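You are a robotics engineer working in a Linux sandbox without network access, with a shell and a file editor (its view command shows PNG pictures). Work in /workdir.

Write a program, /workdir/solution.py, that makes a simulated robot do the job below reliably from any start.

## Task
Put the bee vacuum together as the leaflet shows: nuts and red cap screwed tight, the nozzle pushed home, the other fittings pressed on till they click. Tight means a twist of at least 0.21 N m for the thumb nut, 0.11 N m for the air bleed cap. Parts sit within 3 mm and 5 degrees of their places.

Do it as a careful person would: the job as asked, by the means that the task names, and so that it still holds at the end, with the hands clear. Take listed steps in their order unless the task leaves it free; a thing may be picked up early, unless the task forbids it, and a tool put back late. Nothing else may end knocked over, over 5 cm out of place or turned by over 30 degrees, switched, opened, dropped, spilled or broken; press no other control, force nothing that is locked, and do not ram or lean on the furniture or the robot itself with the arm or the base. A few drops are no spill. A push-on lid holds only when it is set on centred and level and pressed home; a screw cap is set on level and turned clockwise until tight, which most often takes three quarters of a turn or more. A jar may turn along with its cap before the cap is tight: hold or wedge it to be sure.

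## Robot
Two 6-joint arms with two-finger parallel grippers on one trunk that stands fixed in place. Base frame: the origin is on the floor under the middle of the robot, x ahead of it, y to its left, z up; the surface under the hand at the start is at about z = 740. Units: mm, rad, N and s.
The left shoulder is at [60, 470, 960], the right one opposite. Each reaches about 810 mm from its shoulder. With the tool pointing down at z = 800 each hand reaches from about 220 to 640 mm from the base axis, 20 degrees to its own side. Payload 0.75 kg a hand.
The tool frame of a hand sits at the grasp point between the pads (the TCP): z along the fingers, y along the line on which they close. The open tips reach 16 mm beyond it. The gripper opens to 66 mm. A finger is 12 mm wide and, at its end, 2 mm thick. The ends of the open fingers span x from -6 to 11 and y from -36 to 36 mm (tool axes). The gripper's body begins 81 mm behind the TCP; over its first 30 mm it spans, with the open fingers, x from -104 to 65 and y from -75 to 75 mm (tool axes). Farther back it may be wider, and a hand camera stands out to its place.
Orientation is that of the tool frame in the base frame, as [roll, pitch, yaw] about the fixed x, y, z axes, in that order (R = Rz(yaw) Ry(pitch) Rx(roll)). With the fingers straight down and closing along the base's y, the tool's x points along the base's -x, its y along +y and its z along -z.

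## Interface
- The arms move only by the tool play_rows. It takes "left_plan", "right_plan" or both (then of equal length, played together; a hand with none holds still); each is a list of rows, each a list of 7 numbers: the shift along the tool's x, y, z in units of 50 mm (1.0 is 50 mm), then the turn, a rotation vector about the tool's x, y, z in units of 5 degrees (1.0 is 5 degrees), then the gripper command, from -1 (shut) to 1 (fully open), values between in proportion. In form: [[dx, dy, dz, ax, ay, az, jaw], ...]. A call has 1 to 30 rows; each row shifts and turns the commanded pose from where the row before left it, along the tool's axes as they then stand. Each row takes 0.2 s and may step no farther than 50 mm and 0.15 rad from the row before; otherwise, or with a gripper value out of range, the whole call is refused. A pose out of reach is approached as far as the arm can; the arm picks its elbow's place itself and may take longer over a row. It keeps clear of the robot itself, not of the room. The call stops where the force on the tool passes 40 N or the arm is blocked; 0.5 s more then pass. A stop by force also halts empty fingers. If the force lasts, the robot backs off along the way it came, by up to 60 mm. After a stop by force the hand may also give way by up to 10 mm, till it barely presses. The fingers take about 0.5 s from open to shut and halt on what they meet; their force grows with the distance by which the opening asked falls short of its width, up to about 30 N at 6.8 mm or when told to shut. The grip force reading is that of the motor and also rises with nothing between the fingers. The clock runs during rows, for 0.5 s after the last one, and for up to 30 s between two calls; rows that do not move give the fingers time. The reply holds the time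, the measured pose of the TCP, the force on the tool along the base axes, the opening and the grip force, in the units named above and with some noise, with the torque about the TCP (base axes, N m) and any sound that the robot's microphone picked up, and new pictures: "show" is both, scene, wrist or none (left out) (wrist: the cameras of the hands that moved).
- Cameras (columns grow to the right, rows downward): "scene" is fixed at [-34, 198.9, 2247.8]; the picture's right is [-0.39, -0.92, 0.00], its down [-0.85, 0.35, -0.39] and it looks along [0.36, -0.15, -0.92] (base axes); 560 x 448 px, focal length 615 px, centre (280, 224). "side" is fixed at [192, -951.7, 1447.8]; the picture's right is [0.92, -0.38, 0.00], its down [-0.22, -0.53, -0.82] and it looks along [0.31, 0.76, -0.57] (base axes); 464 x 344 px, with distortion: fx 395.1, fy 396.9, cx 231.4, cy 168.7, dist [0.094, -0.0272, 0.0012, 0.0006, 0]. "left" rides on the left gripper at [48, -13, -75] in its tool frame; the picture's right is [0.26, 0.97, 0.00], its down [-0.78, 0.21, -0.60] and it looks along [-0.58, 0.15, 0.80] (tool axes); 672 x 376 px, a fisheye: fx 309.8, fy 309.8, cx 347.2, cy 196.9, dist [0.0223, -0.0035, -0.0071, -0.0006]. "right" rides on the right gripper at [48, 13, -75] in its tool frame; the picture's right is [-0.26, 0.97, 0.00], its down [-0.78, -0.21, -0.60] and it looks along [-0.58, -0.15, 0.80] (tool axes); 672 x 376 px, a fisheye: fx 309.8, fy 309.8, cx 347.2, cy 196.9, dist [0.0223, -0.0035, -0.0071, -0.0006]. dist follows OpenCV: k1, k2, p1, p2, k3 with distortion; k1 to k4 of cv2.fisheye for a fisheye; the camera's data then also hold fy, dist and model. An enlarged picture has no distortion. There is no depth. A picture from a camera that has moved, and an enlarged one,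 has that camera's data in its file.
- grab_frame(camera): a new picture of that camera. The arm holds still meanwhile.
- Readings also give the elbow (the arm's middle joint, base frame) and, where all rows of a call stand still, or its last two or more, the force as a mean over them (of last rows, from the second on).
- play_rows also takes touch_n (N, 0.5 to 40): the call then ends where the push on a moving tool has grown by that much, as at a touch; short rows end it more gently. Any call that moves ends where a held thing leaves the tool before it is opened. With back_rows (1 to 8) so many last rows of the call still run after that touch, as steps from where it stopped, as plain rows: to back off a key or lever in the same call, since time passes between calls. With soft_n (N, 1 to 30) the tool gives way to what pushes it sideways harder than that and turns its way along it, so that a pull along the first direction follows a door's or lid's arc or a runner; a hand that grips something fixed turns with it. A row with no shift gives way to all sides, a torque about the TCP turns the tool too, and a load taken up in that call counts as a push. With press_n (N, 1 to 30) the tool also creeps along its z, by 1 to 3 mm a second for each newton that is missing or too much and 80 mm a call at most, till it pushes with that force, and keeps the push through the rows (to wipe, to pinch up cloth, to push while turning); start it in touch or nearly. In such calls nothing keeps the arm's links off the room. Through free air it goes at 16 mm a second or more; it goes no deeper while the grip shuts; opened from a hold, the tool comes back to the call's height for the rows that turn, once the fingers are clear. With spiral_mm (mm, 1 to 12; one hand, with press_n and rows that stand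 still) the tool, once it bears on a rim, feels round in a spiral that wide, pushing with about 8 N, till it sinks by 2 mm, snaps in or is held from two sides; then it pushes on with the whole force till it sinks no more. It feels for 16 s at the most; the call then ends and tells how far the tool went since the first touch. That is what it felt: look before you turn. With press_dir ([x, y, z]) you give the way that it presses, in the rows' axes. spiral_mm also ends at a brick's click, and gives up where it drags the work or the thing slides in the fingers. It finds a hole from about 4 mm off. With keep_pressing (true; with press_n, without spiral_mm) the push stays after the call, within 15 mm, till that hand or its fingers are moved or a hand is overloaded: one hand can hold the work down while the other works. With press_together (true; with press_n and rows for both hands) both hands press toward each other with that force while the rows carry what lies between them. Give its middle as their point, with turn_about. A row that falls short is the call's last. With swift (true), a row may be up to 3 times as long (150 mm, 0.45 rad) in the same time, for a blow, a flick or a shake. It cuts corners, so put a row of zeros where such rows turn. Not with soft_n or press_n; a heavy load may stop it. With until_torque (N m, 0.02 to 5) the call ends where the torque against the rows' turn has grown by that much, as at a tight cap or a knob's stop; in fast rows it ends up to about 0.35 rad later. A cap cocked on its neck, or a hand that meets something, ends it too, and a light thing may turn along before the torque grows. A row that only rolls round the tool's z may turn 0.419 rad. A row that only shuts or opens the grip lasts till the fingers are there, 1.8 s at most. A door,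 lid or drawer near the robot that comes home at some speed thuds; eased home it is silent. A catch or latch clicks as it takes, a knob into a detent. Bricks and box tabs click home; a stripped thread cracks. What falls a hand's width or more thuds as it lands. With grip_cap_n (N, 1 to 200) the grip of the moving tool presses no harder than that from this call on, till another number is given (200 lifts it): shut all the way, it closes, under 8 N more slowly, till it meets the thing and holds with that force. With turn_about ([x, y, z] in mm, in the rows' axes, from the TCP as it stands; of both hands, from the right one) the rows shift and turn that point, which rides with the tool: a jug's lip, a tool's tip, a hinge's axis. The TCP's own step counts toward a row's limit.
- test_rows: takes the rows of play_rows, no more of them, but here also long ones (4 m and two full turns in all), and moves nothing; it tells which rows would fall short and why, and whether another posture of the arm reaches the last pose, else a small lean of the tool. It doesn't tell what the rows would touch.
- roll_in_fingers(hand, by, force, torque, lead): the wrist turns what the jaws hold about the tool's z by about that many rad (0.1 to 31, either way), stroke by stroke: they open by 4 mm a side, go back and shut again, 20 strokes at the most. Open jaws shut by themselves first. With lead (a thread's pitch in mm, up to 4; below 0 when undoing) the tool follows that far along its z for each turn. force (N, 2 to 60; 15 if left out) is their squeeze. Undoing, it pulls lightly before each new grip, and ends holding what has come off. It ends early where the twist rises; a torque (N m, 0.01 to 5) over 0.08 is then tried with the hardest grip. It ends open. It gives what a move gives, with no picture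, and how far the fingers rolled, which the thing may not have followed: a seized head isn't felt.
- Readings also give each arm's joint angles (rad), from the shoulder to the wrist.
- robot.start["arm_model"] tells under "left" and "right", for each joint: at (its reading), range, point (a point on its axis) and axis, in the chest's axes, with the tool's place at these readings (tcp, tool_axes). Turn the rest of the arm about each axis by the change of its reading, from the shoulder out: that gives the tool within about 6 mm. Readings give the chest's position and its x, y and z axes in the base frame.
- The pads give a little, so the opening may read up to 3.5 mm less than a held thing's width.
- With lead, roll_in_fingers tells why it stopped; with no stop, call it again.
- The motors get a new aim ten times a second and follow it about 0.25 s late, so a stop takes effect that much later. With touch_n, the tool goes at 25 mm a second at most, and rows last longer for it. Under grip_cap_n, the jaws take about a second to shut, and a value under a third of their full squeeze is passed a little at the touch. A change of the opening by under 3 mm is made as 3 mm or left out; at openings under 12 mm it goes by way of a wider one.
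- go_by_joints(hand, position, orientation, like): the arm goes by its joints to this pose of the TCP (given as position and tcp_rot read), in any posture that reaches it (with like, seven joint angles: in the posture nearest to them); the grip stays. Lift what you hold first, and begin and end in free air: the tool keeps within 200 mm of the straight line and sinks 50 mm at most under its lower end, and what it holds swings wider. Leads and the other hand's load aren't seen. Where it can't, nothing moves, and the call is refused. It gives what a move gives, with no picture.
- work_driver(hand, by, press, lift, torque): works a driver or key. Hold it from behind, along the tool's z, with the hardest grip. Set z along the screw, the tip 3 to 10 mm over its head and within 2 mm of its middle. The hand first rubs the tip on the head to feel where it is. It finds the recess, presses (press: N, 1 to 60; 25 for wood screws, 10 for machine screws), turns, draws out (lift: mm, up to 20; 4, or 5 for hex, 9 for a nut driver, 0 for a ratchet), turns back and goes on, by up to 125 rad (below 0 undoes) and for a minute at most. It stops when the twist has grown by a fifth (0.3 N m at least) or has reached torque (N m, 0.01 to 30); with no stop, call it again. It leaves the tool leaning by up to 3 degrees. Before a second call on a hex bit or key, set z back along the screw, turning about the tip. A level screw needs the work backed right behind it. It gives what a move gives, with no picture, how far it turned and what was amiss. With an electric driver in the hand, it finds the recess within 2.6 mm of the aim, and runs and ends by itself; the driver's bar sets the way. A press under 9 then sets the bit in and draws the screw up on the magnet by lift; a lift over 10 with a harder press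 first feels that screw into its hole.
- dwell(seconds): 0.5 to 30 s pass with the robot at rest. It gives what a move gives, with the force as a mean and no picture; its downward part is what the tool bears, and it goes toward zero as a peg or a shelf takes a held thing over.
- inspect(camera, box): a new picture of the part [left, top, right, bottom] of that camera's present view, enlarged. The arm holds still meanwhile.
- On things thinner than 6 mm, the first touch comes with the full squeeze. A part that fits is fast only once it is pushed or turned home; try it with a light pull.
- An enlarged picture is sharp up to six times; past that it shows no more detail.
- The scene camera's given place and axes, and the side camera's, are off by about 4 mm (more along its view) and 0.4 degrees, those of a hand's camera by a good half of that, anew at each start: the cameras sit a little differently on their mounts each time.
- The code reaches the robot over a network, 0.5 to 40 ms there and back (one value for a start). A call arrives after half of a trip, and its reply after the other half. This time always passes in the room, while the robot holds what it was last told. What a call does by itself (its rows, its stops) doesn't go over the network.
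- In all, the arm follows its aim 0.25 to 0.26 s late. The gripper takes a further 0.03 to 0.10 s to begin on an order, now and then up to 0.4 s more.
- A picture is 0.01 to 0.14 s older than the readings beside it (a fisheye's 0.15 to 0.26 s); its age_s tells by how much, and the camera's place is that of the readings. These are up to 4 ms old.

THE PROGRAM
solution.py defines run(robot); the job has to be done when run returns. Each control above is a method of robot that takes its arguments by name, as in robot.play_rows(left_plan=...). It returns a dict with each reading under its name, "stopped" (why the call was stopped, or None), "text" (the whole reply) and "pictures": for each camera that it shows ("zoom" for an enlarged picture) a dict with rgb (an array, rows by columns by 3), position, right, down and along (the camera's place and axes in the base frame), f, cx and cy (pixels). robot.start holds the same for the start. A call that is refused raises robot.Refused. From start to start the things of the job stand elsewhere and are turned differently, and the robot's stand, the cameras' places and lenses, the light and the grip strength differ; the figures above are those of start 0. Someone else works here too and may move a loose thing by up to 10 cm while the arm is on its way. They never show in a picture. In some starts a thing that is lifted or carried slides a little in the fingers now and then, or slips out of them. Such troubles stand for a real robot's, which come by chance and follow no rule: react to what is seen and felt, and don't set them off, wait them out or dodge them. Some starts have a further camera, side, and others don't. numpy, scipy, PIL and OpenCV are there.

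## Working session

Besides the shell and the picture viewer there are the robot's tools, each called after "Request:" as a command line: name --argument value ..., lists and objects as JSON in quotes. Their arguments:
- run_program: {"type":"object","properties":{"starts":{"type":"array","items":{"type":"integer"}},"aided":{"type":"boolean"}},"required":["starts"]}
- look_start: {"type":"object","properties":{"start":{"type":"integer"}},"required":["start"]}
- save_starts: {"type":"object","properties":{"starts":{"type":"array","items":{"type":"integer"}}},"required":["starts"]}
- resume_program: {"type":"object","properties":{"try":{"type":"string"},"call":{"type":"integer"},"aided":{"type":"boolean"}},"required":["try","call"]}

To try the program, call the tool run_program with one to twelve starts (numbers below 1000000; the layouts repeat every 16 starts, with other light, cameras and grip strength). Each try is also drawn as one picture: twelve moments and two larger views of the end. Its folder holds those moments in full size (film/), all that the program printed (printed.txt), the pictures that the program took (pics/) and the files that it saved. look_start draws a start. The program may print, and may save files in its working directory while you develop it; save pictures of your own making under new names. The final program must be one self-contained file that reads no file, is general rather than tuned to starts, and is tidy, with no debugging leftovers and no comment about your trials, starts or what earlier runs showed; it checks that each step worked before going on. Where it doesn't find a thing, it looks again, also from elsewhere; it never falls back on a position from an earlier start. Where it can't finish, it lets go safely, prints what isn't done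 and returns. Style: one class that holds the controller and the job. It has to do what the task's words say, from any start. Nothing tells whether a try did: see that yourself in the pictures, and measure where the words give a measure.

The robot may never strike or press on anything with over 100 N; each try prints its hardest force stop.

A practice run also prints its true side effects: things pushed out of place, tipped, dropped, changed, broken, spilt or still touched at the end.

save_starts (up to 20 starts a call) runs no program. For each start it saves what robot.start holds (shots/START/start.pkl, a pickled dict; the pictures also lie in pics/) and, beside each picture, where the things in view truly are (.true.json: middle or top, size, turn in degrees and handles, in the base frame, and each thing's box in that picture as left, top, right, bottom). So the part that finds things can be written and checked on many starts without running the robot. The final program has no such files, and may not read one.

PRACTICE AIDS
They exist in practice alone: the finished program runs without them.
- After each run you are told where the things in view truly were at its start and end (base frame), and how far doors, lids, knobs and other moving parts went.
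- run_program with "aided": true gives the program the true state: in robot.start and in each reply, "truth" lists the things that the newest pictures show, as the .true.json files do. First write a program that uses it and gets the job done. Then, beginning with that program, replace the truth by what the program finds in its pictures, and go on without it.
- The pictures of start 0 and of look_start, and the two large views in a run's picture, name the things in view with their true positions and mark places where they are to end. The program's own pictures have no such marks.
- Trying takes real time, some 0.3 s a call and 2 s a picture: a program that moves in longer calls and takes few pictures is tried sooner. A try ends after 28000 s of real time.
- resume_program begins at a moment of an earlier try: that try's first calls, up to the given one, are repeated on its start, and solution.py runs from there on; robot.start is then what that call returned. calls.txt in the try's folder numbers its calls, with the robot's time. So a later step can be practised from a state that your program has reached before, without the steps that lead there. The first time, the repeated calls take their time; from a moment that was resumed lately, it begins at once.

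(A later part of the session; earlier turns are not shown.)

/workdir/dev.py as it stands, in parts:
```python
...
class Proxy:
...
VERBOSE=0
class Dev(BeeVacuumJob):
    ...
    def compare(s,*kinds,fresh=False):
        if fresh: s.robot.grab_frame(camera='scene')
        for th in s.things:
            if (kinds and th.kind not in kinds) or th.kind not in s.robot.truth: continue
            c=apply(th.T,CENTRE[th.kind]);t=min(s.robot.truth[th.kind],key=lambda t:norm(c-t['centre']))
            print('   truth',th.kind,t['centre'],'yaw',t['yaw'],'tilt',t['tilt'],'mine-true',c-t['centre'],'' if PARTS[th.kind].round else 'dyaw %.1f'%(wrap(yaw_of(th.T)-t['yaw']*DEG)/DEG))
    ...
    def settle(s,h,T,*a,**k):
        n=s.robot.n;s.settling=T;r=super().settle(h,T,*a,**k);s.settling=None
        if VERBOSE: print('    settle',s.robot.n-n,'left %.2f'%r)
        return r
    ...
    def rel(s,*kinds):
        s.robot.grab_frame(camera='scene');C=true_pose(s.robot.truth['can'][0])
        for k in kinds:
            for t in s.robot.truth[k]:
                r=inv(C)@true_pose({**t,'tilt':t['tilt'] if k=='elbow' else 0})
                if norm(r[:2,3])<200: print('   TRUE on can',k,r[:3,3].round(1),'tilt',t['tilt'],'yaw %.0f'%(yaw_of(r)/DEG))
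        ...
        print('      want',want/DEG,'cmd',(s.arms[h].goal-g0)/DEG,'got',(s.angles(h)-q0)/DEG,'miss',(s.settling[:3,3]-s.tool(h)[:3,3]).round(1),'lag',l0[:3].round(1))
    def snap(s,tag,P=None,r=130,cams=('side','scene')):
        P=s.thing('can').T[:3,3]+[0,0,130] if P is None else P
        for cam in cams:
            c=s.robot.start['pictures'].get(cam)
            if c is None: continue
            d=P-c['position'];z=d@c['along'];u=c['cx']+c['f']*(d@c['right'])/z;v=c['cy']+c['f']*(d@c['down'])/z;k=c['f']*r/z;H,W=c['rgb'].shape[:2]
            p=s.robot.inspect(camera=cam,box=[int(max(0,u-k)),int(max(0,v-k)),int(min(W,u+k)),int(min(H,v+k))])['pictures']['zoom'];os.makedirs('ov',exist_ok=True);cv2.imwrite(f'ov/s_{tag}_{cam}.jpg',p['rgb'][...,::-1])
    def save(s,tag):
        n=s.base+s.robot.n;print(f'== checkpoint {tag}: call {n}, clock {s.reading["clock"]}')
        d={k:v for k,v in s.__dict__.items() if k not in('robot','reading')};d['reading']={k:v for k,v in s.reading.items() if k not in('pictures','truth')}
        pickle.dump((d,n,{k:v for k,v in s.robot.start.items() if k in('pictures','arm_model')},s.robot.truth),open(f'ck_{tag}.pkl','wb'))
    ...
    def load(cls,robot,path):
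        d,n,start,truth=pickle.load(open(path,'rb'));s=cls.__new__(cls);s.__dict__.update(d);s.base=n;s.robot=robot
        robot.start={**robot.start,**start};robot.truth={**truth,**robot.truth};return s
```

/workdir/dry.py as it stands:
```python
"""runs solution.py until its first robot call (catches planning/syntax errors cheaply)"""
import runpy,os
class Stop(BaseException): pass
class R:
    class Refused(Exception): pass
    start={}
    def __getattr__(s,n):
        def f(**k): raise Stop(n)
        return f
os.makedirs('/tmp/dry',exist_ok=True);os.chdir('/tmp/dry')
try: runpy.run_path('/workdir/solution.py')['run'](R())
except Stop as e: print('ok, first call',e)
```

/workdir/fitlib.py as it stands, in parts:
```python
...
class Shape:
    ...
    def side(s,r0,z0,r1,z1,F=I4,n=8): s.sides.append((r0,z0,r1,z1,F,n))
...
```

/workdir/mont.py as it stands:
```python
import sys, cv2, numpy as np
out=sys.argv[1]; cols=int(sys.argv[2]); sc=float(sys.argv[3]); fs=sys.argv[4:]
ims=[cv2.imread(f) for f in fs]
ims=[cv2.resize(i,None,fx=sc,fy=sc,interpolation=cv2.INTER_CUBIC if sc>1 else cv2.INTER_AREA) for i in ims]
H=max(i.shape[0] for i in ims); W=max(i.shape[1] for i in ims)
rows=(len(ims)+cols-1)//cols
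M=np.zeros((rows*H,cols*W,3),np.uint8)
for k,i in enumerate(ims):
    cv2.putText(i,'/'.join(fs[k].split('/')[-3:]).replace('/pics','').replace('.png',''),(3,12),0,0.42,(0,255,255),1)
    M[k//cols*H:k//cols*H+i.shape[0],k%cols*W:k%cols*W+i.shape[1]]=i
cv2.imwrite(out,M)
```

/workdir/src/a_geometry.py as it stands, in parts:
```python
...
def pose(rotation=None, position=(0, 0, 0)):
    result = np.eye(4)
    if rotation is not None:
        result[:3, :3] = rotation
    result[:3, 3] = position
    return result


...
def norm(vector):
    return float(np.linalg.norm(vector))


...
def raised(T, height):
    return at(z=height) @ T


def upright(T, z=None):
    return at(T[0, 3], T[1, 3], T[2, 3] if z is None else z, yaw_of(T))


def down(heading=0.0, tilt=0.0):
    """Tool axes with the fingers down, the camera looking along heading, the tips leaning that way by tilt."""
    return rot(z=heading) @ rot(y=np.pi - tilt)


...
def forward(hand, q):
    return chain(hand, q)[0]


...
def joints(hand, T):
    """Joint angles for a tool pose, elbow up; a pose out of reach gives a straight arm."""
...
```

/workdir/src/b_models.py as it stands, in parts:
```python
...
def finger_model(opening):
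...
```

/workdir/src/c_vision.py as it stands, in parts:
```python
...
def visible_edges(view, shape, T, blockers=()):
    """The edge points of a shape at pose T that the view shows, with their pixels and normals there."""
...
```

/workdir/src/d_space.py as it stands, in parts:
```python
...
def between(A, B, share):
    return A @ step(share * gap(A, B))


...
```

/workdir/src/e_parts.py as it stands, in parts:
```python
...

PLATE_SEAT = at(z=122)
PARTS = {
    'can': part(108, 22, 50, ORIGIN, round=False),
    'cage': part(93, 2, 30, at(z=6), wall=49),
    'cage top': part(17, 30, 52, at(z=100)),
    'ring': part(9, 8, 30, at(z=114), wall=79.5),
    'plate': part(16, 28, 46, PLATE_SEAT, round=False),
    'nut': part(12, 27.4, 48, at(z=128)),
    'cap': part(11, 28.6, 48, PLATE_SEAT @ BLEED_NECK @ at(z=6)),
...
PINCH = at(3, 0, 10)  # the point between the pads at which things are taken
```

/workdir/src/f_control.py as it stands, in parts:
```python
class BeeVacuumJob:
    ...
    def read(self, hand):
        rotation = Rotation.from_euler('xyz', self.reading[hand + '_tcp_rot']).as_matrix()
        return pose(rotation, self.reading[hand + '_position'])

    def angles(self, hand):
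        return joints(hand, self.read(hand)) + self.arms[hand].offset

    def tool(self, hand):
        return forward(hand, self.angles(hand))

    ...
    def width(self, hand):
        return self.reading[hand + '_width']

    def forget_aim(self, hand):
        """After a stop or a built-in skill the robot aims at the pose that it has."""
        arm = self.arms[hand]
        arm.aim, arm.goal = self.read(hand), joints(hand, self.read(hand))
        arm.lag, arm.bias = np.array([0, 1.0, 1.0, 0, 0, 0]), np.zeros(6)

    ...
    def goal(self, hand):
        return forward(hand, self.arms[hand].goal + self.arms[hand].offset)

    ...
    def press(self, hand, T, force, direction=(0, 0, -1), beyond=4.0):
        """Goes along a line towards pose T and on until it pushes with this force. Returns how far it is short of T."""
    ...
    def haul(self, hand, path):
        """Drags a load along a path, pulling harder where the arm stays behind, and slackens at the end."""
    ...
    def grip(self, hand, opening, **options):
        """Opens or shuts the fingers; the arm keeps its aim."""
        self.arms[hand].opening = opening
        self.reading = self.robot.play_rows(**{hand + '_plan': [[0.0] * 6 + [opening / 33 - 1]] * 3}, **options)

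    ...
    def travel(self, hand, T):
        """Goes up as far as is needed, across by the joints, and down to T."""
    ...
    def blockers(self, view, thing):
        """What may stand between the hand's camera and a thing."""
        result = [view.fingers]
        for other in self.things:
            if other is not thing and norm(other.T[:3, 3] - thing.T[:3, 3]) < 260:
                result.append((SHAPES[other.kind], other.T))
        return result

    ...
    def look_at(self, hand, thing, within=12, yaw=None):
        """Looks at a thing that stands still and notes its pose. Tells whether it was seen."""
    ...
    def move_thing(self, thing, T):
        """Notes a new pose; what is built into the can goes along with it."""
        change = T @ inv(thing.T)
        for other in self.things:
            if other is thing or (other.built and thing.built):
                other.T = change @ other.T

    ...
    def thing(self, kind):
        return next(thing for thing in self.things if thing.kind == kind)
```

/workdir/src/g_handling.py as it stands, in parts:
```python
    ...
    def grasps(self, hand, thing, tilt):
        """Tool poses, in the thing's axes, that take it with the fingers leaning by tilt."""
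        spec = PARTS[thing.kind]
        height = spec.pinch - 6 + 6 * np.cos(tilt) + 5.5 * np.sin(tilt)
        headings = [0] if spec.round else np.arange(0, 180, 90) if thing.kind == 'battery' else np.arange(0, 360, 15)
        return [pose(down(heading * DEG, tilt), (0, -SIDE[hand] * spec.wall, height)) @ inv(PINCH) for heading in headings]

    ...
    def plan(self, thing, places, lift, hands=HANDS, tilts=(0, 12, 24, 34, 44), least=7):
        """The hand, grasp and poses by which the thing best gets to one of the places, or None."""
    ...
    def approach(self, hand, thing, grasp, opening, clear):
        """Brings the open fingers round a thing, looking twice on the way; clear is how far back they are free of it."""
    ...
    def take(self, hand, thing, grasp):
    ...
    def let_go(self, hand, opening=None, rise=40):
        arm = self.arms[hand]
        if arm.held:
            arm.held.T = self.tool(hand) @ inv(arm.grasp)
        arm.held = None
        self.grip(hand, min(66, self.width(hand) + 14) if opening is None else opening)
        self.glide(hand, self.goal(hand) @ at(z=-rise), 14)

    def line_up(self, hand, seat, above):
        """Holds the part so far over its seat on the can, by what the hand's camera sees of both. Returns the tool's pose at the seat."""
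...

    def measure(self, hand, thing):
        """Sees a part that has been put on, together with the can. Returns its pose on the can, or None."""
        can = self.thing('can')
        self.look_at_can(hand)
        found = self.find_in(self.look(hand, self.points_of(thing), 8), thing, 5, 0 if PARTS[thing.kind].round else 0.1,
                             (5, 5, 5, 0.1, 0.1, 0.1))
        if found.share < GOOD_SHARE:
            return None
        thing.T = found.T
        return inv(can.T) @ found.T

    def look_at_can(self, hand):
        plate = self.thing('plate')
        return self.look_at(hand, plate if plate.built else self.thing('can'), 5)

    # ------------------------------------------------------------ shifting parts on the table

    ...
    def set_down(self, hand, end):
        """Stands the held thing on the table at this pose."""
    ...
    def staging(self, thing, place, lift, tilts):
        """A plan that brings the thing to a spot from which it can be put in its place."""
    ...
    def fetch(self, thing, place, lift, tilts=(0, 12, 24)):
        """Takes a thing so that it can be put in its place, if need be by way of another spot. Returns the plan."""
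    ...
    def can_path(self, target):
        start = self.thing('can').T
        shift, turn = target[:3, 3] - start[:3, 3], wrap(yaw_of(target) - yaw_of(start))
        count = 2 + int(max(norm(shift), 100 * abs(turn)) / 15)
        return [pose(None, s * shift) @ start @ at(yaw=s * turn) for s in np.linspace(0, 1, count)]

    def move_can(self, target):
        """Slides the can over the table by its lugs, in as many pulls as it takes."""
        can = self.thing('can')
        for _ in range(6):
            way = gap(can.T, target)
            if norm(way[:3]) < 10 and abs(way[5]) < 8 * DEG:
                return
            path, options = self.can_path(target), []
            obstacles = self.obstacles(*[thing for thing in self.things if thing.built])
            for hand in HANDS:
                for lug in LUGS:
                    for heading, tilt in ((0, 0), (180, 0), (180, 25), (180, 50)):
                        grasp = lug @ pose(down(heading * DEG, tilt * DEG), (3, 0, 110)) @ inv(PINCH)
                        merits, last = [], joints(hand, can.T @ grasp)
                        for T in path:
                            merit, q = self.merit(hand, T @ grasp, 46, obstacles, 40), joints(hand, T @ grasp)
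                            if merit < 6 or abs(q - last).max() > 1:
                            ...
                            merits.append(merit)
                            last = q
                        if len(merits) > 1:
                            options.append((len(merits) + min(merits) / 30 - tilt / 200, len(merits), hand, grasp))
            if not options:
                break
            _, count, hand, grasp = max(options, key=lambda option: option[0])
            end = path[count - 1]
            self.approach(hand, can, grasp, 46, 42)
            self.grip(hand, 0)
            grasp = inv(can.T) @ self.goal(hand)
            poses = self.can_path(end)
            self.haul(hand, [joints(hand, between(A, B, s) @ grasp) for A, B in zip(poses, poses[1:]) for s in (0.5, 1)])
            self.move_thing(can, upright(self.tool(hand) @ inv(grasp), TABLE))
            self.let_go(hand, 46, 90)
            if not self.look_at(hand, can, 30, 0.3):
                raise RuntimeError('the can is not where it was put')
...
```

Request:
resume_program --try "020_start4" --call 240 --aided true

```text
start 4: the program ran to its end; ended at 400 s after 63 calls; force stops 0; side effects: none; picture: runs/021_start4/film.png
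truly, at the start (base frame, mm): vacuum can middle [392.0, -127.0, 808.0], turned -173.0 degrees; mesh catch cage middle [659.0, 71.0, 790.0], turned -175.0 degrees; seal ring middle [392.0, 157.0, 744.0], turned -83.0 degrees; vacuum top plate middle [388.0, -362.0, 753.0], turned -87.0 degrees; fan filter middle [411.0, 303.0, 749.0], turned 109.0 degrees; suction nozzle middle [450.0, -534.0, 765.0], turned -90.0 degrees; catch cage top middle [570.0, 236.0, 751.0], turned -72.0 degrees; thumb nut middle [527.0, 50.0, 748.0], turned 92.0 degrees; thumb nut middle [456.0, 396.0, 748.0], turned -51.0 degrees; thumb nut middle [268.0, 64.0, 748.0], turned -101.0 degrees; air bleed cap middle [554.0, 350.0, 748.0], turned -16.0 degrees; fan motor middle [684.0, -578.0, 777.0], turned 127.0 degrees; exhaust muffler middle [356.0, -574.0, 753.0], turned -10.0 degrees; battery pack middle [583.0, -134.0, 765.0], turned -6.0 degrees; inlet elbow middle [524.0, -667.0, 761.0], turned 33.0 degrees
truly, at the end (base frame, mm): vacuum can middle [384.0, -56.0, 808.0], turned -150.0 degrees; mesh catch cage middle [380.0, -45.0, 796.0], turned 141.0 degrees; seal ring middle [377.0, -45.0, 859.0], turned -75.0 degrees; vacuum top plate middle [384.0, -56.0, 876.0], turned -150.0 degrees; fan filter middle [411.0, 303.0, 749.0], turned 109.0 degrees; suction nozzle middle [450.0, -534.0, 765.0], turned -90.0 degrees; catch cage top middle [380.0, -45.0, 851.0], turned -109.0 degrees; thumb nut middle [527.0, 50.0, 748.0], turned 92.0 degrees; thumb nut middle [456.0, 396.0, 748.0], turned -51.0 degrees; thumb nut middle [268.0, 64.0, 748.0], turned -101.0 degrees; air bleed cap middle [554.0, 350.0, 748.0], turned -16.0 degrees; fan motor middle [684.0, -578.0, 777.0],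 turned 127.0 degrees; exhaust muffler middle [356.0, -574.0, 753.0], turned -10.0 degrees; battery pack middle [583.0, -134.0, 765.0], turned -6.0 degrees; inlet elbow middle [524.0, -667.0, 761.0], turned 33.0 degrees
    settle 5 left 0.84
     press d -9.7 push 0 felt -1.1 side [-0.2  0.3] [-1.  1.]
     press d -0.5 push 8 felt 2.4 side [-1.3  1.9] [-2.  2.]
     press d 0.7 push 8 felt 15.5 side [-1.4  1.8] [-1.  3.]
     press d 0.7 push 8 felt 15.7 side [-1.3  1.7] [-2.  3.]
     press d 0.9 push 15 felt 20.7 side [-1.3  1.7] [-3.  4.]
     press d 0.8 push 17 felt 20.6 side [-1.3  1.7] [-5.  6.]
     press d 0.8 push 20 felt 25.0 side [-1.2  1.6] [0. 1.]
short -0.8427232060896586
   TRUE on can ring [  0.6   0.5 115. ] tilt 0 yaw 75
 take plate right at [ 378.24 -359.49] tilt 0 clock 346.3
    fit ov000 plate 0.94 n383 [ 377.5 -358.8  739.3] lean 0.1
    fit ov001 plate 0.90 n340 [ 377.3 -359.   738.9] lean 0.0
    settle 2 left 0.92
    settle 0 left 0.49
    fit ov002 plate 0.88 n286 [ 373.3 -358.8  761.5] lean 0.2
   width 28.9 grasp off [ 0.22 -0.09  0.43 -0.01  0.32 -0.11]
    fit ov003 plate 0.87 n281 [382.2 -41.3 891.6] lean 1.2
    fit ov004 can 0.00 n0 [380.8 -40.2 739.9] lean 0.0
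    fit ov005 plate 0.88 n284 [382.5 -41.3 874.8] lean 0.8
    fit ov006 can 0.00 n0 [380.8 -40.2 739.9] lean 0.0
    settle 5 left 0.57
[0.92 0.72 1.   0.01 1.43 0.93]
== checkpoint plateover: call 283, clock 384.8
     press d -11.0 push 0 felt 0.5 side [1.  0.7] [1. 0.]
     press d -6.8 push 0 felt 0.3 side [ 0.5 -0.1] [0. 1.]
     press d -4.3 push 0 felt -0.4 side [0.2 0.1] [ 0. -0.]
     press d -1.9 push 0 felt 0.5 side [0.3 0.2] [1. 0.]
     press d 0.5 push 0 felt 7.3 side [ 0. -0.] [1. 1.]
     press d 0.6 push 0 felt 12.3 side [ 0.1 -0. ] [0. 0.]
     press d 0.6 push 8 felt 17.0 side [ 0.1 -0.2] [ 0. -0.]
     press d 0.6 push 12 felt 16.4 side [ 0.1 -0.1] [-2. -4.]
     press d 0.6 push 16 felt 18.4 side [ 0.  -0.2] [-0. -2.]
     press d 0.6 push 19 felt 22.3 side [ 0.  -0.2] [ 0. -0.]
short -0.6074005656535064
    fit ov007 can 0.00 n0 [380.8 -40.2 739.9] lean 0.0
    fit ov008 plate 0.94 n359 [380.4 -40.4 861.7] lean 0.2
   measured plate (array([  0.46,   0.02, 121.85]), 'lean 0.2')
   TRUE on can plate [  0.    0.  122.8] tilt 0 yaw 0
   TRUE on can ring [  0.6   0.5 115. ] tilt 0 yaw 75
== checkpoint plate: call 303, clock 399.4
```

```bash
cd /workdir; cut -c1-220 runs/021_start4/printed.txt | head -24
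```

```text
    settle 5 left 0.84
     press d -9.7 push 0 felt -1.1 side [-0.2  0.3] [-1.  1.]
     press d -0.5 push 8 felt 2.4 side [-1.3  1.9] [-2.  2.]
     press d 0.7 push 8 felt 15.5 side [-1.4  1.8] [-1.  3.]
     press d 0.7 push 8 felt 15.7 side [-1.3  1.7] [-2.  3.]
     press d 0.9 push 15 felt 20.7 side [-1.3  1.7] [-3.  4.]
     press d 0.8 push 17 felt 20.6 side [-1.3  1.7] [-5.  6.]
     press d 0.8 push 20 felt 25.0 side [-1.2  1.6] [0. 1.]
short -0.8427232060896586
   TRUE on can ring [  0.6   0.5 115. ] tilt 0 yaw 75
 take plate right at [ 378.24 -359.49] tilt 0 clock 346.3
    fit ov000 plate 0.94 n383 [ 377.5 -358.8  739.3] lean 0.1
    fit ov001 plate 0.90 n340 [ 377.3 -359.   738.9] lean 0.0
    settle 2 left 0.92
    settle 0 left 0.49
    fit ov002 plate 0.88 n286 [ 373.3 -358.8  761.5] lean 0.2
   width 28.9 grasp off [ 0.22 -0.09  0.43 -0.01  0.32 -0.11]
    fit ov003 plate 0.87 n281 [382.2 -41.3 891.6] lean 1.2
    fit ov004 can 0.00 n0 [380.8 -40.2 739.9] lean 0.0
    fit ov005 plate 0.88 n284 [382.5 -41.3 874.8] lean 0.8
    fit ov006 can 0.00 n0 [380.8 -40.2 739.9] lean 0.0
    settle 5 left 0.57
[0.92 0.72 1.   0.01 1.43 0.93]
== checkpoint plateover: call 283, clock 384.8
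```

```bash
cd /workdir
python3 - <<'EOF'
p='src/e_parts.py';s=open(p).read()
s=s.replace("PLATE_SEAT = at(z=122)","PLATE_SEAT = at(z=123)").replace("at(z=114), wall","at(z=115), wall").replace("at(z=128)","at(z=129)")
open(p,'w').write(s)
p='src/g_handling.py';s=open(p).read()
a=s.index("    def look_at_can");b=s.index("    # ------------------------------------------------------------ shifting parts")
s=s[:a]+'''    def deck(self):
        """The part by which the can is seen and moved."""
        plate = self.thing('plate')
        return plate if plate.built else self.thing('can')

    def look_at_can(self, hand, within=5):
        return self.look_at(hand, self.deck(), within)

'''+s[b:]
a=s.index("    def move_can")
s=s[:a]+'''    def handles(self):
        """Grasps by which the can is slid, in its axes: its lugs, or the plate's spigot once that is on."""
        if self.thing('plate').built:
            return [PLATE_SEAT @ grasp for tilt in (0, 24, 40) for grasp in self.grasps('left', self.thing('plate'), tilt * DEG)]
        return [lug @ pose(down(heading * DEG, tilt * DEG), (3, 0, 110)) @ inv(PINCH)
                for lug in LUGS for heading, tilt in ((0, 0), (180, 0), (180, 25), (180, 50))]

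    def move_can(self, target):
        """Slides the can over the table, in as many pulls as it takes."""
        can, deck = self.thing('can'), self.deck()
        for _ in range(6):
            way = gap(can.T, target)
            if norm(way[:2]) < 10 and abs(way[5]) < 8 * DEG:
                return
            path, options = self.can_path(target), []
            obstacles = self.obstacles(*[thing for thing in self.things if thing.kind in ('can', 'plate', 'ring') and thing.built])
            for hand in HANDS:
                for grasp in self.handles():
                    merits, last = [], joints(hand, can.T @ grasp)
                    for T in path:
                        merit, q = self.merit(hand, T @ grasp, 46, obstacles, 40), joints(hand, T @ grasp)
                        if merit < 6 or abs(q - last).max() > 1:
                            break
                        merits.append(merit)
                        last = q
                    if len(merits) > 1:
                        options.append((len(merits) + min(merits) / 30 - grasp[2, 2], len(merits), hand, grasp))
            if not options:
                break
            _, count, hand, grasp = max(options, key=lambda option: option[0])
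            self.approach(hand, deck, inv(deck.T) @ can.T @ grasp, 46, 42)
            self.grip(hand, 0)
            grasp, poses = inv(can.T) @ self.goal(hand), self.can_path(path[count - 1])
            self.haul(hand, [joints(hand, between(A, B, s) @ grasp) for A, B in zip(poses, poses[1:]) for s in (0.5, 1)])
            self.move_thing(can, upright(self.tool(hand) @ inv(grasp), can.T[2, 3]))
            self.let_go(hand, 46, 90)
            if not self.look_at(hand, deck, 30, 0.4):
                raise RuntimeError('the can is not where it was put')
        raise RuntimeError('the can could not be brought to its place')
'''
s=s.replace("shift, turn = target[:3, 3] - start[:3, 3], wrap","shift, turn = (target[:3, 3] - start[:3, 3]) * (1, 1, 0), wrap")
open(p,'w').write(s)
p='dev.py';s=open(p).read()
s=s.replace("""        n=s.robot.n;s.settling=T""","""        n=s.robot.n;s.settling=T""")
s=s.replace("    def snap(s","""    def haul(s,h,path):
        super().haul(h,path);print('   haul',h,'left',gap(s.tool(h),forward(h,path[-1]))*[1,1,1,1/DEG,1/DEG,1/DEG],'clock',s.reading['clock'])
    def snap(s""")
open(p,'w').write(s)
EOF
cat > solution.py <<'EOF'
exec(open('/workdir/dev.py').read())
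def run(robot):
    global VERBOSE
    s=Dev.load(Proxy(robot),'/workdir/runs/021_start4/ck_plate.pkl');VERBOSE=0
    can=s.thing('can');can.T=upright(s.thing('plate').T@inv(PLATE_SEAT))
    s.move_can(at(395,140,TABLE,-150*DEG));s.rel('plate','ring');s.compare('can');s.save('left')
    nuts=sorted([t for t in s.things if t.kind=='nut'],key=lambda t:-t.T[1,3]);VERBOSE=1
    th=nuts[0];seat=LUGS[1]@PARTS['nut'].seat;entry=8
    p=s.fetch(th,can.T@seat,entry+22,(0,));h=p.hand;seat=inv(can.T)@p.end
    s.travel(h,raised(p.end@s.arms[h].grasp,entry+22))
    T=s.line_up(h,seat,entry+3);s.snap('nut1',T[:3,3],50);print(s.angles(h));s.save('nutover')
    print('short',s.press(h,T,4,beyond=3));s.snap('nut2',T[:3,3],50);s.save('nuton')
    r=s.robot.roll_in_fingers(hand=h,by=6.0,force=15,torque=0.25,lead=1.0);s.reading=r;s.forget_aim(h)
    print(s.tool(h)[:3,3]-T[:3,3],s.angles(h),s.width(h));s.snap('nut3',T[:3,3],50);s.rel('nut');s.save('nut')
EOF
python3 dry.py
```

```text
ok, first call play_rows
```

Request:
resume_program --try "021_start4" --call 303 --aided true

```text
start 4: the program crashed; ended at 434 s after 19 calls; force stops 0; side effects: bv lid is still touched; picture: runs/022_start4/film.png
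truly, at the start (base frame, mm): vacuum can middle [392.0, -127.0, 808.0], turned -173.0 degrees; mesh catch cage middle [659.0, 71.0, 790.0], turned -175.0 degrees; seal ring middle [392.0, 157.0, 744.0], turned -83.0 degrees; vacuum top plate middle [388.0, -362.0, 753.0], turned -87.0 degrees; fan filter middle [411.0, 303.0, 749.0], turned 109.0 degrees; suction nozzle middle [450.0, -534.0, 765.0], turned -90.0 degrees; catch cage top middle [570.0, 236.0, 751.0], turned -72.0 degrees; thumb nut middle [527.0, 50.0, 748.0], turned 92.0 degrees; thumb nut middle [456.0, 396.0, 748.0], turned -51.0 degrees; thumb nut middle [268.0, 64.0, 748.0], turned -101.0 degrees; air bleed cap middle [554.0, 350.0, 748.0], turned -16.0 degrees; fan motor middle [684.0, -578.0, 777.0], turned 127.0 degrees; exhaust muffler middle [356.0, -574.0, 753.0], turned -10.0 degrees; battery pack middle [583.0, -134.0, 765.0], turned -6.0 degrees; inlet elbow middle [524.0, -667.0, 761.0], turned 33.0 degrees
truly, at the end (base frame, mm): vacuum can middle [423.0, 62.0, 838.0], turned -176.0 degrees; mesh catch cage middle [411.0, 57.0, 824.0], turned 160.0 degrees; seal ring middle [426.0, 115.0, 843.0], turned -38.0 degrees; vacuum top plate middle [440.0, 125.0, 857.0], turned -176.0 degrees; fan filter middle [411.0, 303.0, 749.0], turned 109.0 degrees; suction nozzle middle [450.0, -534.0, 765.0], turned -90.0 degrees; catch cage top middle [425.0, 108.0, 839.0], turned -94.0 degrees; thumb nut middle [527.0, 50.0, 748.0], turned 92.0 degrees; thumb nut middle [456.0, 396.0, 748.0], turned -51.0 degrees; thumb nut middle [268.0, 64.0, 748.0], turned -101.0 degrees; air bleed cap middle [554.0, 350.0, 748.0], turned -16.0 degrees; fan motor middle [684.0, -578.0, 777.0], turned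 127.0 degrees; exhaust muffler middle [356.0, -574.0, 753.0], turned -10.0 degrees; battery pack middle [583.0, -134.0, 765.0], turned -6.0 degrees; inlet elbow middle [524.0, -667.0, 761.0], turned 33.0 degrees
  [19 play_rows] stopped in row 6 (left hand): the held thing left the tool; the commanded pose is now the measured one
Traceback (most recent call last):
  File "solution.py", line 6, in run
    s.move_can(at(395,140,TABLE,-150*DEG));s.rel('plate','ring');s.compare('can');s.save('left')
    ~~~~~~~~~~^^^^^^^^^^^^^^^^^^^^^^^^^^^^
  File "/workdir/job.py", line 1137, in move_can
  File "<string>", line 89, in haul
  File "/workdir/job.py", line 693, in haul
  File "<string>", line 85, in follow
  File "/workdir/job.py", line 630, in follow
RuntimeError: the left arm was stopped: stopped in row 6 (left hand): the held thing left the tool; the commanded pose is now the measured one
```

```bash
cd /workdir; cut -c1-220 runs/022_start4/printed.txt | head -20
```

```text
  [19 play_rows] stopped in row 6 (left hand): the held thing left the tool; the commanded pose is now the measured one
Traceback (most recent call last):
  File "solution.py", line 6, in run
    s.move_can(at(395,140,TABLE,-150*DEG));s.rel('plate','ring');s.compare('can');s.save('left')
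    ~~~~~~~~~~^^^^^^^^^^^^^^^^^^^^^^^^^^^^
  File "/workdir/job.py", line 1137, in move_can
  File "<string>", line 89, in haul
  File "/workdir/job.py", line 693, in haul
  File "<string>", line 85, in follow
  File "/workdir/job.py", line 630, in follow
RuntimeError: the left arm was stopped: stopped in row 6 (left hand): the held thing left the tool; the commanded pose is now the measured one
```

View /workdir/runs/022_start4/film.png

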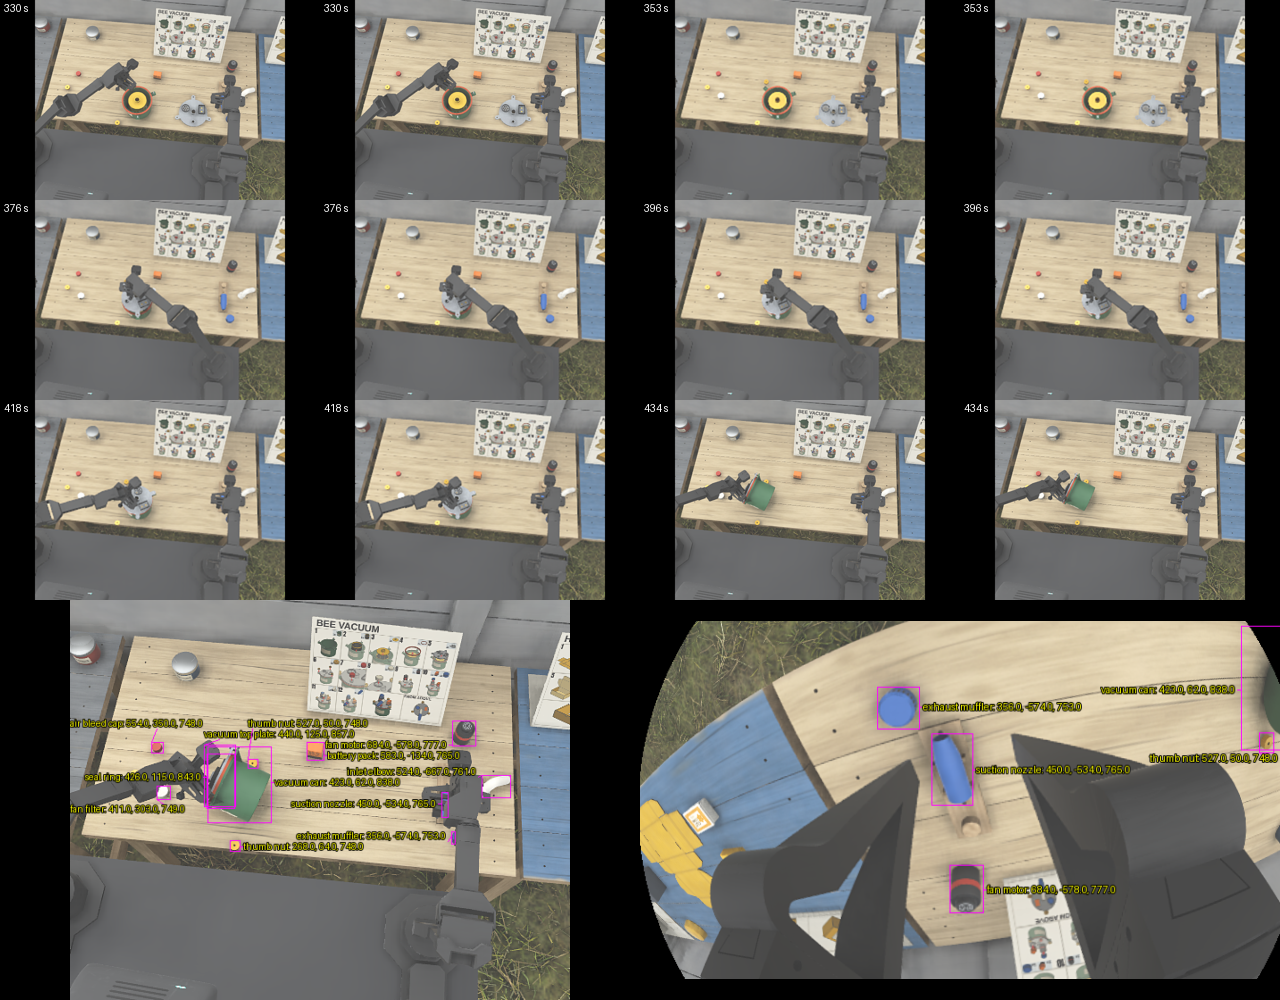

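```bash
cd /workdir
python3 - <<'EOF'
p='src/g_handling.py';s=open(p).read()
a=s.index("    def handles");b=s.index("    def move_can")
s=s[:a]+s[b:]
s=s.replace("can, deck = self.thing('can'), self.deck()","can = self.thing('can')")
s=s.replace("""            obstacles = self.obstacles(*[thing for thing in self.things if thing.kind in ('can', 'plate', 'ring') and thing.built])""",
"""            obstacles = self.obstacles(*[thing for thing in self.things if thing.built])""")
s=s.replace("for grasp in self.handles():","for grasp in LUG_GRASPS:")
s=s.replace("self.approach(hand, deck, inv(deck.T) @ can.T @ grasp, 46, 42)","self.approach(hand, can, grasp, 46, 42)")
s=s.replace("grasp, poses = inv(can.T) @ self.goal(hand), self.can_path(path[count - 1])","grasp, poses = inv(can.T) @ raised(self.goal(hand), 3), self.can_path(path[count - 1])")
s=s.replace("self.look_at(hand, deck, 30, 0.4)","self.look_at(hand, can, 30, 0.4)")
s=s.replace("""    def measure(self""","""    def peek(self, hand, T):
        \"\"\"Looks at the can past the held part, from beside pose T, if the part hides it from there.\"\"\"
        arm, deck, options = self.arms[hand], self.deck(), []
        for reach in (0, 50, 100):
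            for angle in np.arange(0, 360, 45 if reach else 360) * DEG:
                P = at(reach * np.cos(angle), reach * np.sin(angle), 0.4 * reach) @ T
                if self.merit(hand, P, arm.opening, self.obstacles(), 0) > 6:
                    view = Record(camera=P @ arm.mount, f=300, centre=np.array([330, 200]), image=np.empty((400, 660, 0)))
                    blockers = [(SHAPES[arm.held.kind], P @ inv(arm.grasp)), (finger_model(self.width(hand)), P)]
                    count = len(visible_edges(view, SHAPES[deck.kind], deck.T, blockers + self.blockers(None, deck)[:-1])[0])
                    options.append((min(count, 90) - 0.2 * reach, P))
        self.travel(hand, max(options, key=lambda option: option[0], default=(0, T))[1])
        if not self.look_at_can(hand, 15):
            raise RuntimeError('the can is not where it was seen')

    def measure(self""")
open(p,'w').write(s)
p='src/f_control.py';s=open(p).read()
s=s.replace('''        result = [view.fingers]
        for other in self.things:
            if other is not thing and norm(other.T[:3, 3] - thing.T[:3, 3]) < 260:
                result.append((SHAPES[other.kind], other.T))
        return result''','''        return [(SHAPES[other.kind], other.T) for other in self.things
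                if other is not thing and norm(other.T[:3, 3] - thing.T[:3, 3]) < 260] + [view and view.fingers]''')
open(p,'w').write(s)
p='src/e_parts.py';s=open(p).read()
s+='''LUG_GRASPS = [lug @ pose(down(heading * DEG, tilt * DEG), (3, 0, 110)) @ inv(PINCH)
              for lug in LUGS for heading, tilt in ((0, 0), (180, 0), (180, 25), (180, 50))]
'''
open(p,'w').write(s)
EOF
cat > solution.py <<'EOF'
exec(open('/workdir/dev.py').read())
def run(robot):
    global VERBOSE
    s=Dev.load(Proxy(robot),'/workdir/runs/020_start4/ck_ring.pkl');VERBOSE=0
    can=s.thing('can')
    nuts=sorted([t for t in s.things if t.kind=='nut'],key=lambda t:-t.T[1,3])
    for th,spot in((nuts[1],(290,300)),(nuts[2],(330,400))):
        p=s.plan(th,[at(*spot,TABLE)],20);th.T=p.start;s.take(p.hand,th,p.grasp);s.set_down(p.hand,p.end)
    s.compare('nut',fresh=True)
    s.move_can(at(385,70,TABLE,30*DEG));s.rel('ring','cage');s.compare('can');s.save('left');VERBOSE=1
    for kind,entry in(('plate',14),):
        th=s.thing(kind);seat=PARTS[kind].seat
        p=s.fetch(th,can.T@seat,entry+22);h=p.hand;seat=inv(can.T)@p.end
        s.peek(h,raised(p.end@s.arms[h].grasp,entry+22));s.travel(h,raised(can.T@seat@s.arms[h].grasp,entry+10))
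        T=s.line_up(h,seat,entry+3);print(s.angles(h));s.save('plateover');VERBOSE=0
        print('short',s.press(h,T,6,beyond=5))
        s.let_go(h,s.width(h)+8,80);s.measure(h,th);th.built=True;s.rel(kind,'ring');s.save(kind)
    can.T=upright(s.thing('plate').T@inv(PLATE_SEAT));VERBOSE=1
    th=nuts[0];seat=LUGS[1]@PARTS['nut'].seat;entry=8
    p=s.fetch(th,can.T@seat,entry+22,(0,));h=p.hand;seat=inv(can.T)@p.end
    s.travel(h,raised(p.end@s.arms[h].grasp,entry+22))
    T=s.line_up(h,seat,entry+3);s.snap('nut1',T[:3,3],50);print(s.angles(h));s.save('nutover')
    print('short',s.press(h,T,4,beyond=3));s.snap('nut2',T[:3,3],50);s.save('nuton')
    r=s.robot.roll_in_fingers(hand=h,by=6.0,force=15,torque=0.25,lead=1.0);s.reading=r;s.forget_aim(h)
    print(s.tool(h)[:3,3]-T[:3,3],s.angles(h),s.width(h));s.snap('nut3',T[:3,3],50);s.rel('nut');s.save('nut')
EOF
python3 dry.py
```

```text
 take nut left at [269.86  70.74] tilt 12 clock 329.4
ok, first call play_rows
```

Request:
resume_program --try "020_start4" --call 240 --aided true

```text
start 4: the program crashed; ended at 479 s after 85 calls; force stops 0; side effects: bv lid is still touched; picture: runs/023_start4/film.png
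truly, at the start (base frame, mm): vacuum can middle [392.0, -127.0, 808.0], turned -173.0 degrees; mesh catch cage middle [659.0, 71.0, 790.0], turned -175.0 degrees; seal ring middle [392.0, 157.0, 744.0], turned -83.0 degrees; vacuum top plate middle [388.0, -362.0, 753.0], turned -87.0 degrees; fan filter middle [411.0, 303.0, 749.0], turned 109.0 degrees; suction nozzle middle [450.0, -534.0, 765.0], turned -90.0 degrees; catch cage top middle [570.0, 236.0, 751.0], turned -72.0 degrees; thumb nut middle [527.0, 50.0, 748.0], turned 92.0 degrees; thumb nut middle [456.0, 396.0, 748.0], turned -51.0 degrees; thumb nut middle [268.0, 64.0, 748.0], turned -101.0 degrees; air bleed cap middle [554.0, 350.0, 748.0], turned -16.0 degrees; fan motor middle [684.0, -578.0, 777.0], turned 127.0 degrees; exhaust muffler middle [356.0, -574.0, 753.0], turned -10.0 degrees; battery pack middle [583.0, -134.0, 765.0], turned -6.0 degrees; inlet elbow middle [524.0, -667.0, 761.0], turned 33.0 degrees
truly, at the end (base frame, mm): vacuum can middle [379.0, 73.0, 808.0], turned 32.0 degrees; mesh catch cage middle [385.0, 62.0, 796.0], turned -37.0 degrees; seal ring middle [387.0, 62.0, 859.0], turned 107.0 degrees; vacuum top plate middle [412.0, 41.0, 927.0], turned 32.0 degrees; fan filter middle [411.0, 303.0, 749.0], turned 109.0 degrees; suction nozzle middle [450.0, -534.0, 765.0], turned -90.0 degrees; catch cage top middle [385.0, 62.0, 851.0], turned 73.0 degrees; thumb nut middle [325.0, 396.0, 748.0], turned 30.0 degrees; thumb nut middle [456.0, 396.0, 748.0], turned -51.0 degrees; thumb nut middle [287.0, 297.0, 748.0], turned 30.0 degrees; air bleed cap middle [554.0, 350.0, 748.0], turned -16.0 degrees; fan motor middle [684.0, -578.0, 777.0], turned 127.0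 degrees; exhaust muffler middle [356.0, -574.0, 753.0], turned -10.0 degrees; battery pack middle [583.0, -134.0, 765.0], turned -6.0 degrees; inlet elbow middle [524.0, -667.0, 761.0], turned 33.0 degrees
 take nut left at [269.86  70.74] tilt 12 clock 329.4
   width 26.6 grasp off [ 0.71  0.37  0.7   0.49 -0.34  0.04]
 take nut left at [528.03  53.37] tilt 24 clock 361.9
   width 26.9 grasp off [-1.08  0.19 -2.5  -0.36  0.59 -0.19]
   truth nut [325.0, 396.0, 748.0] yaw 30.0 tilt 0 mine-true [5.02 3.58 0.  ] 
   truth nut [456.0, 396.0, 748.0] yaw -51.0 tilt 0 mine-true [2.94 6.09 0.  ] 
   truth nut [287.0, 297.0, 748.0] yaw 30.0 tilt 0 mine-true [3.79 1.48 0.  ] 
   haul left left [-1.9  -0.14 -2.43  0.11  0.52  1.62] clock 435.8
   TRUE on can ring [  1.   -0.1 115. ] tilt 0 yaw 75
   TRUE on can cage [-0.7  1.   6. ] tilt 0 yaw -69
   truth can [379.0, 73.0, 808.0] yaw 32.0 tilt 0 mine-true [3.82 7.32 1.76] dyaw 0.4
== checkpoint left: call 308, clock 440.6
 take plate right at [ 378.24 -359.49] tilt 24 clock 440.6
    fit ov011 plate 0.89 n393 [ 378.3 -359.7  738.8] lean 0.2
    fit ov012 plate 0.85 n346 [ 378.7 -360.   738.8] lean 0.2
    settle 1 left 1.48
    settle 2 left 0.80
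    fit ov013 plate 0.82 n287 [ 376.9 -360.   761.2] lean 0.4
   width 28.9 grasp off [-0.32  0.    0.16  0.22  0.44  0.46]
    fit ov014 can 0.31 n34 [390.5  76.  734.8] lean 0.1
Traceback (most recent call last):
  File "solution.py", line 14, in run
    s.peek(h,raised(p.end@s.arms[h].grasp,entry+22));s.travel(h,raised(can.T@seat@s.arms[h].grasp,entry+10))
    ~~~~~~^^^^^^^^^^^^^^^^^^^^^^^^^^^^^^^^^^^^^^^^^^
  File "/workdir/job.py", line 1024, in peek
RuntimeError: the can is not where it was seen
```

```bash
cd /workdir; cut -c1-220 runs/023_start4/printed.txt | head -40
```

```text
 take nut left at [269.86  70.74] tilt 12 clock 329.4
   width 26.6 grasp off [ 0.71  0.37  0.7   0.49 -0.34  0.04]
 take nut left at [528.03  53.37] tilt 24 clock 361.9
   width 26.9 grasp off [-1.08  0.19 -2.5  -0.36  0.59 -0.19]
   truth nut [325.0, 396.0, 748.0] yaw 30.0 tilt 0 mine-true [5.02 3.58 0.  ] 
   truth nut [456.0, 396.0, 748.0] yaw -51.0 tilt 0 mine-true [2.94 6.09 0.  ] 
   truth nut [287.0, 297.0, 748.0] yaw 30.0 tilt 0 mine-true [3.79 1.48 0.  ] 
   haul left left [-1.9  -0.14 -2.43  0.11  0.52  1.62] clock 435.8
   TRUE on can ring [  1.   -0.1 115. ] tilt 0 yaw 75
   TRUE on can cage [-0.7  1.   6. ] tilt 0 yaw -69
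   truth can [379.0, 73.0, 808.0] yaw 32.0 tilt 0 mine-true [3.82 7.32 1.76] dyaw 0.4
== checkpoint left: call 308, clock 440.6
 take plate right at [ 378.24 -359.49] tilt 24 clock 440.6
    fit ov011 plate 0.89 n393 [ 378.3 -359.7  738.8] lean 0.2
    fit ov012 plate 0.85 n346 [ 378.7 -360.   738.8] lean 0.2
    settle 1 left 1.48
    settle 2 left 0.80
    fit ov013 plate 0.82 n287 [ 376.9 -360.   761.2] lean 0.4
   width 28.9 grasp off [-0.32  0.    0.16  0.22  0.44  0.46]
    fit ov014 can 0.31 n34 [390.5  76.  734.8] lean 0.1
Traceback (most recent call last):
  File "solution.py", line 14, in run
    s.peek(h,raised(p.end@s.arms[h].grasp,entry+22));s.travel(h,raised(can.T@seat@s.arms[h].grasp,entry+10))
    ~~~~~~^^^^^^^^^^^^^^^^^^^^^^^^^^^^^^^^^^^^^^^^^^
  File "/workdir/job.py", line 1024, in peek
RuntimeError: the can is not where it was seen
```

```bash
cd /workdir/runs/023_start4/ov; python3 ../../../mont.py ../../../v/a.png 3 0.9 010.jpg 013.jpg 014.jpg
```

```text
(no output)
```

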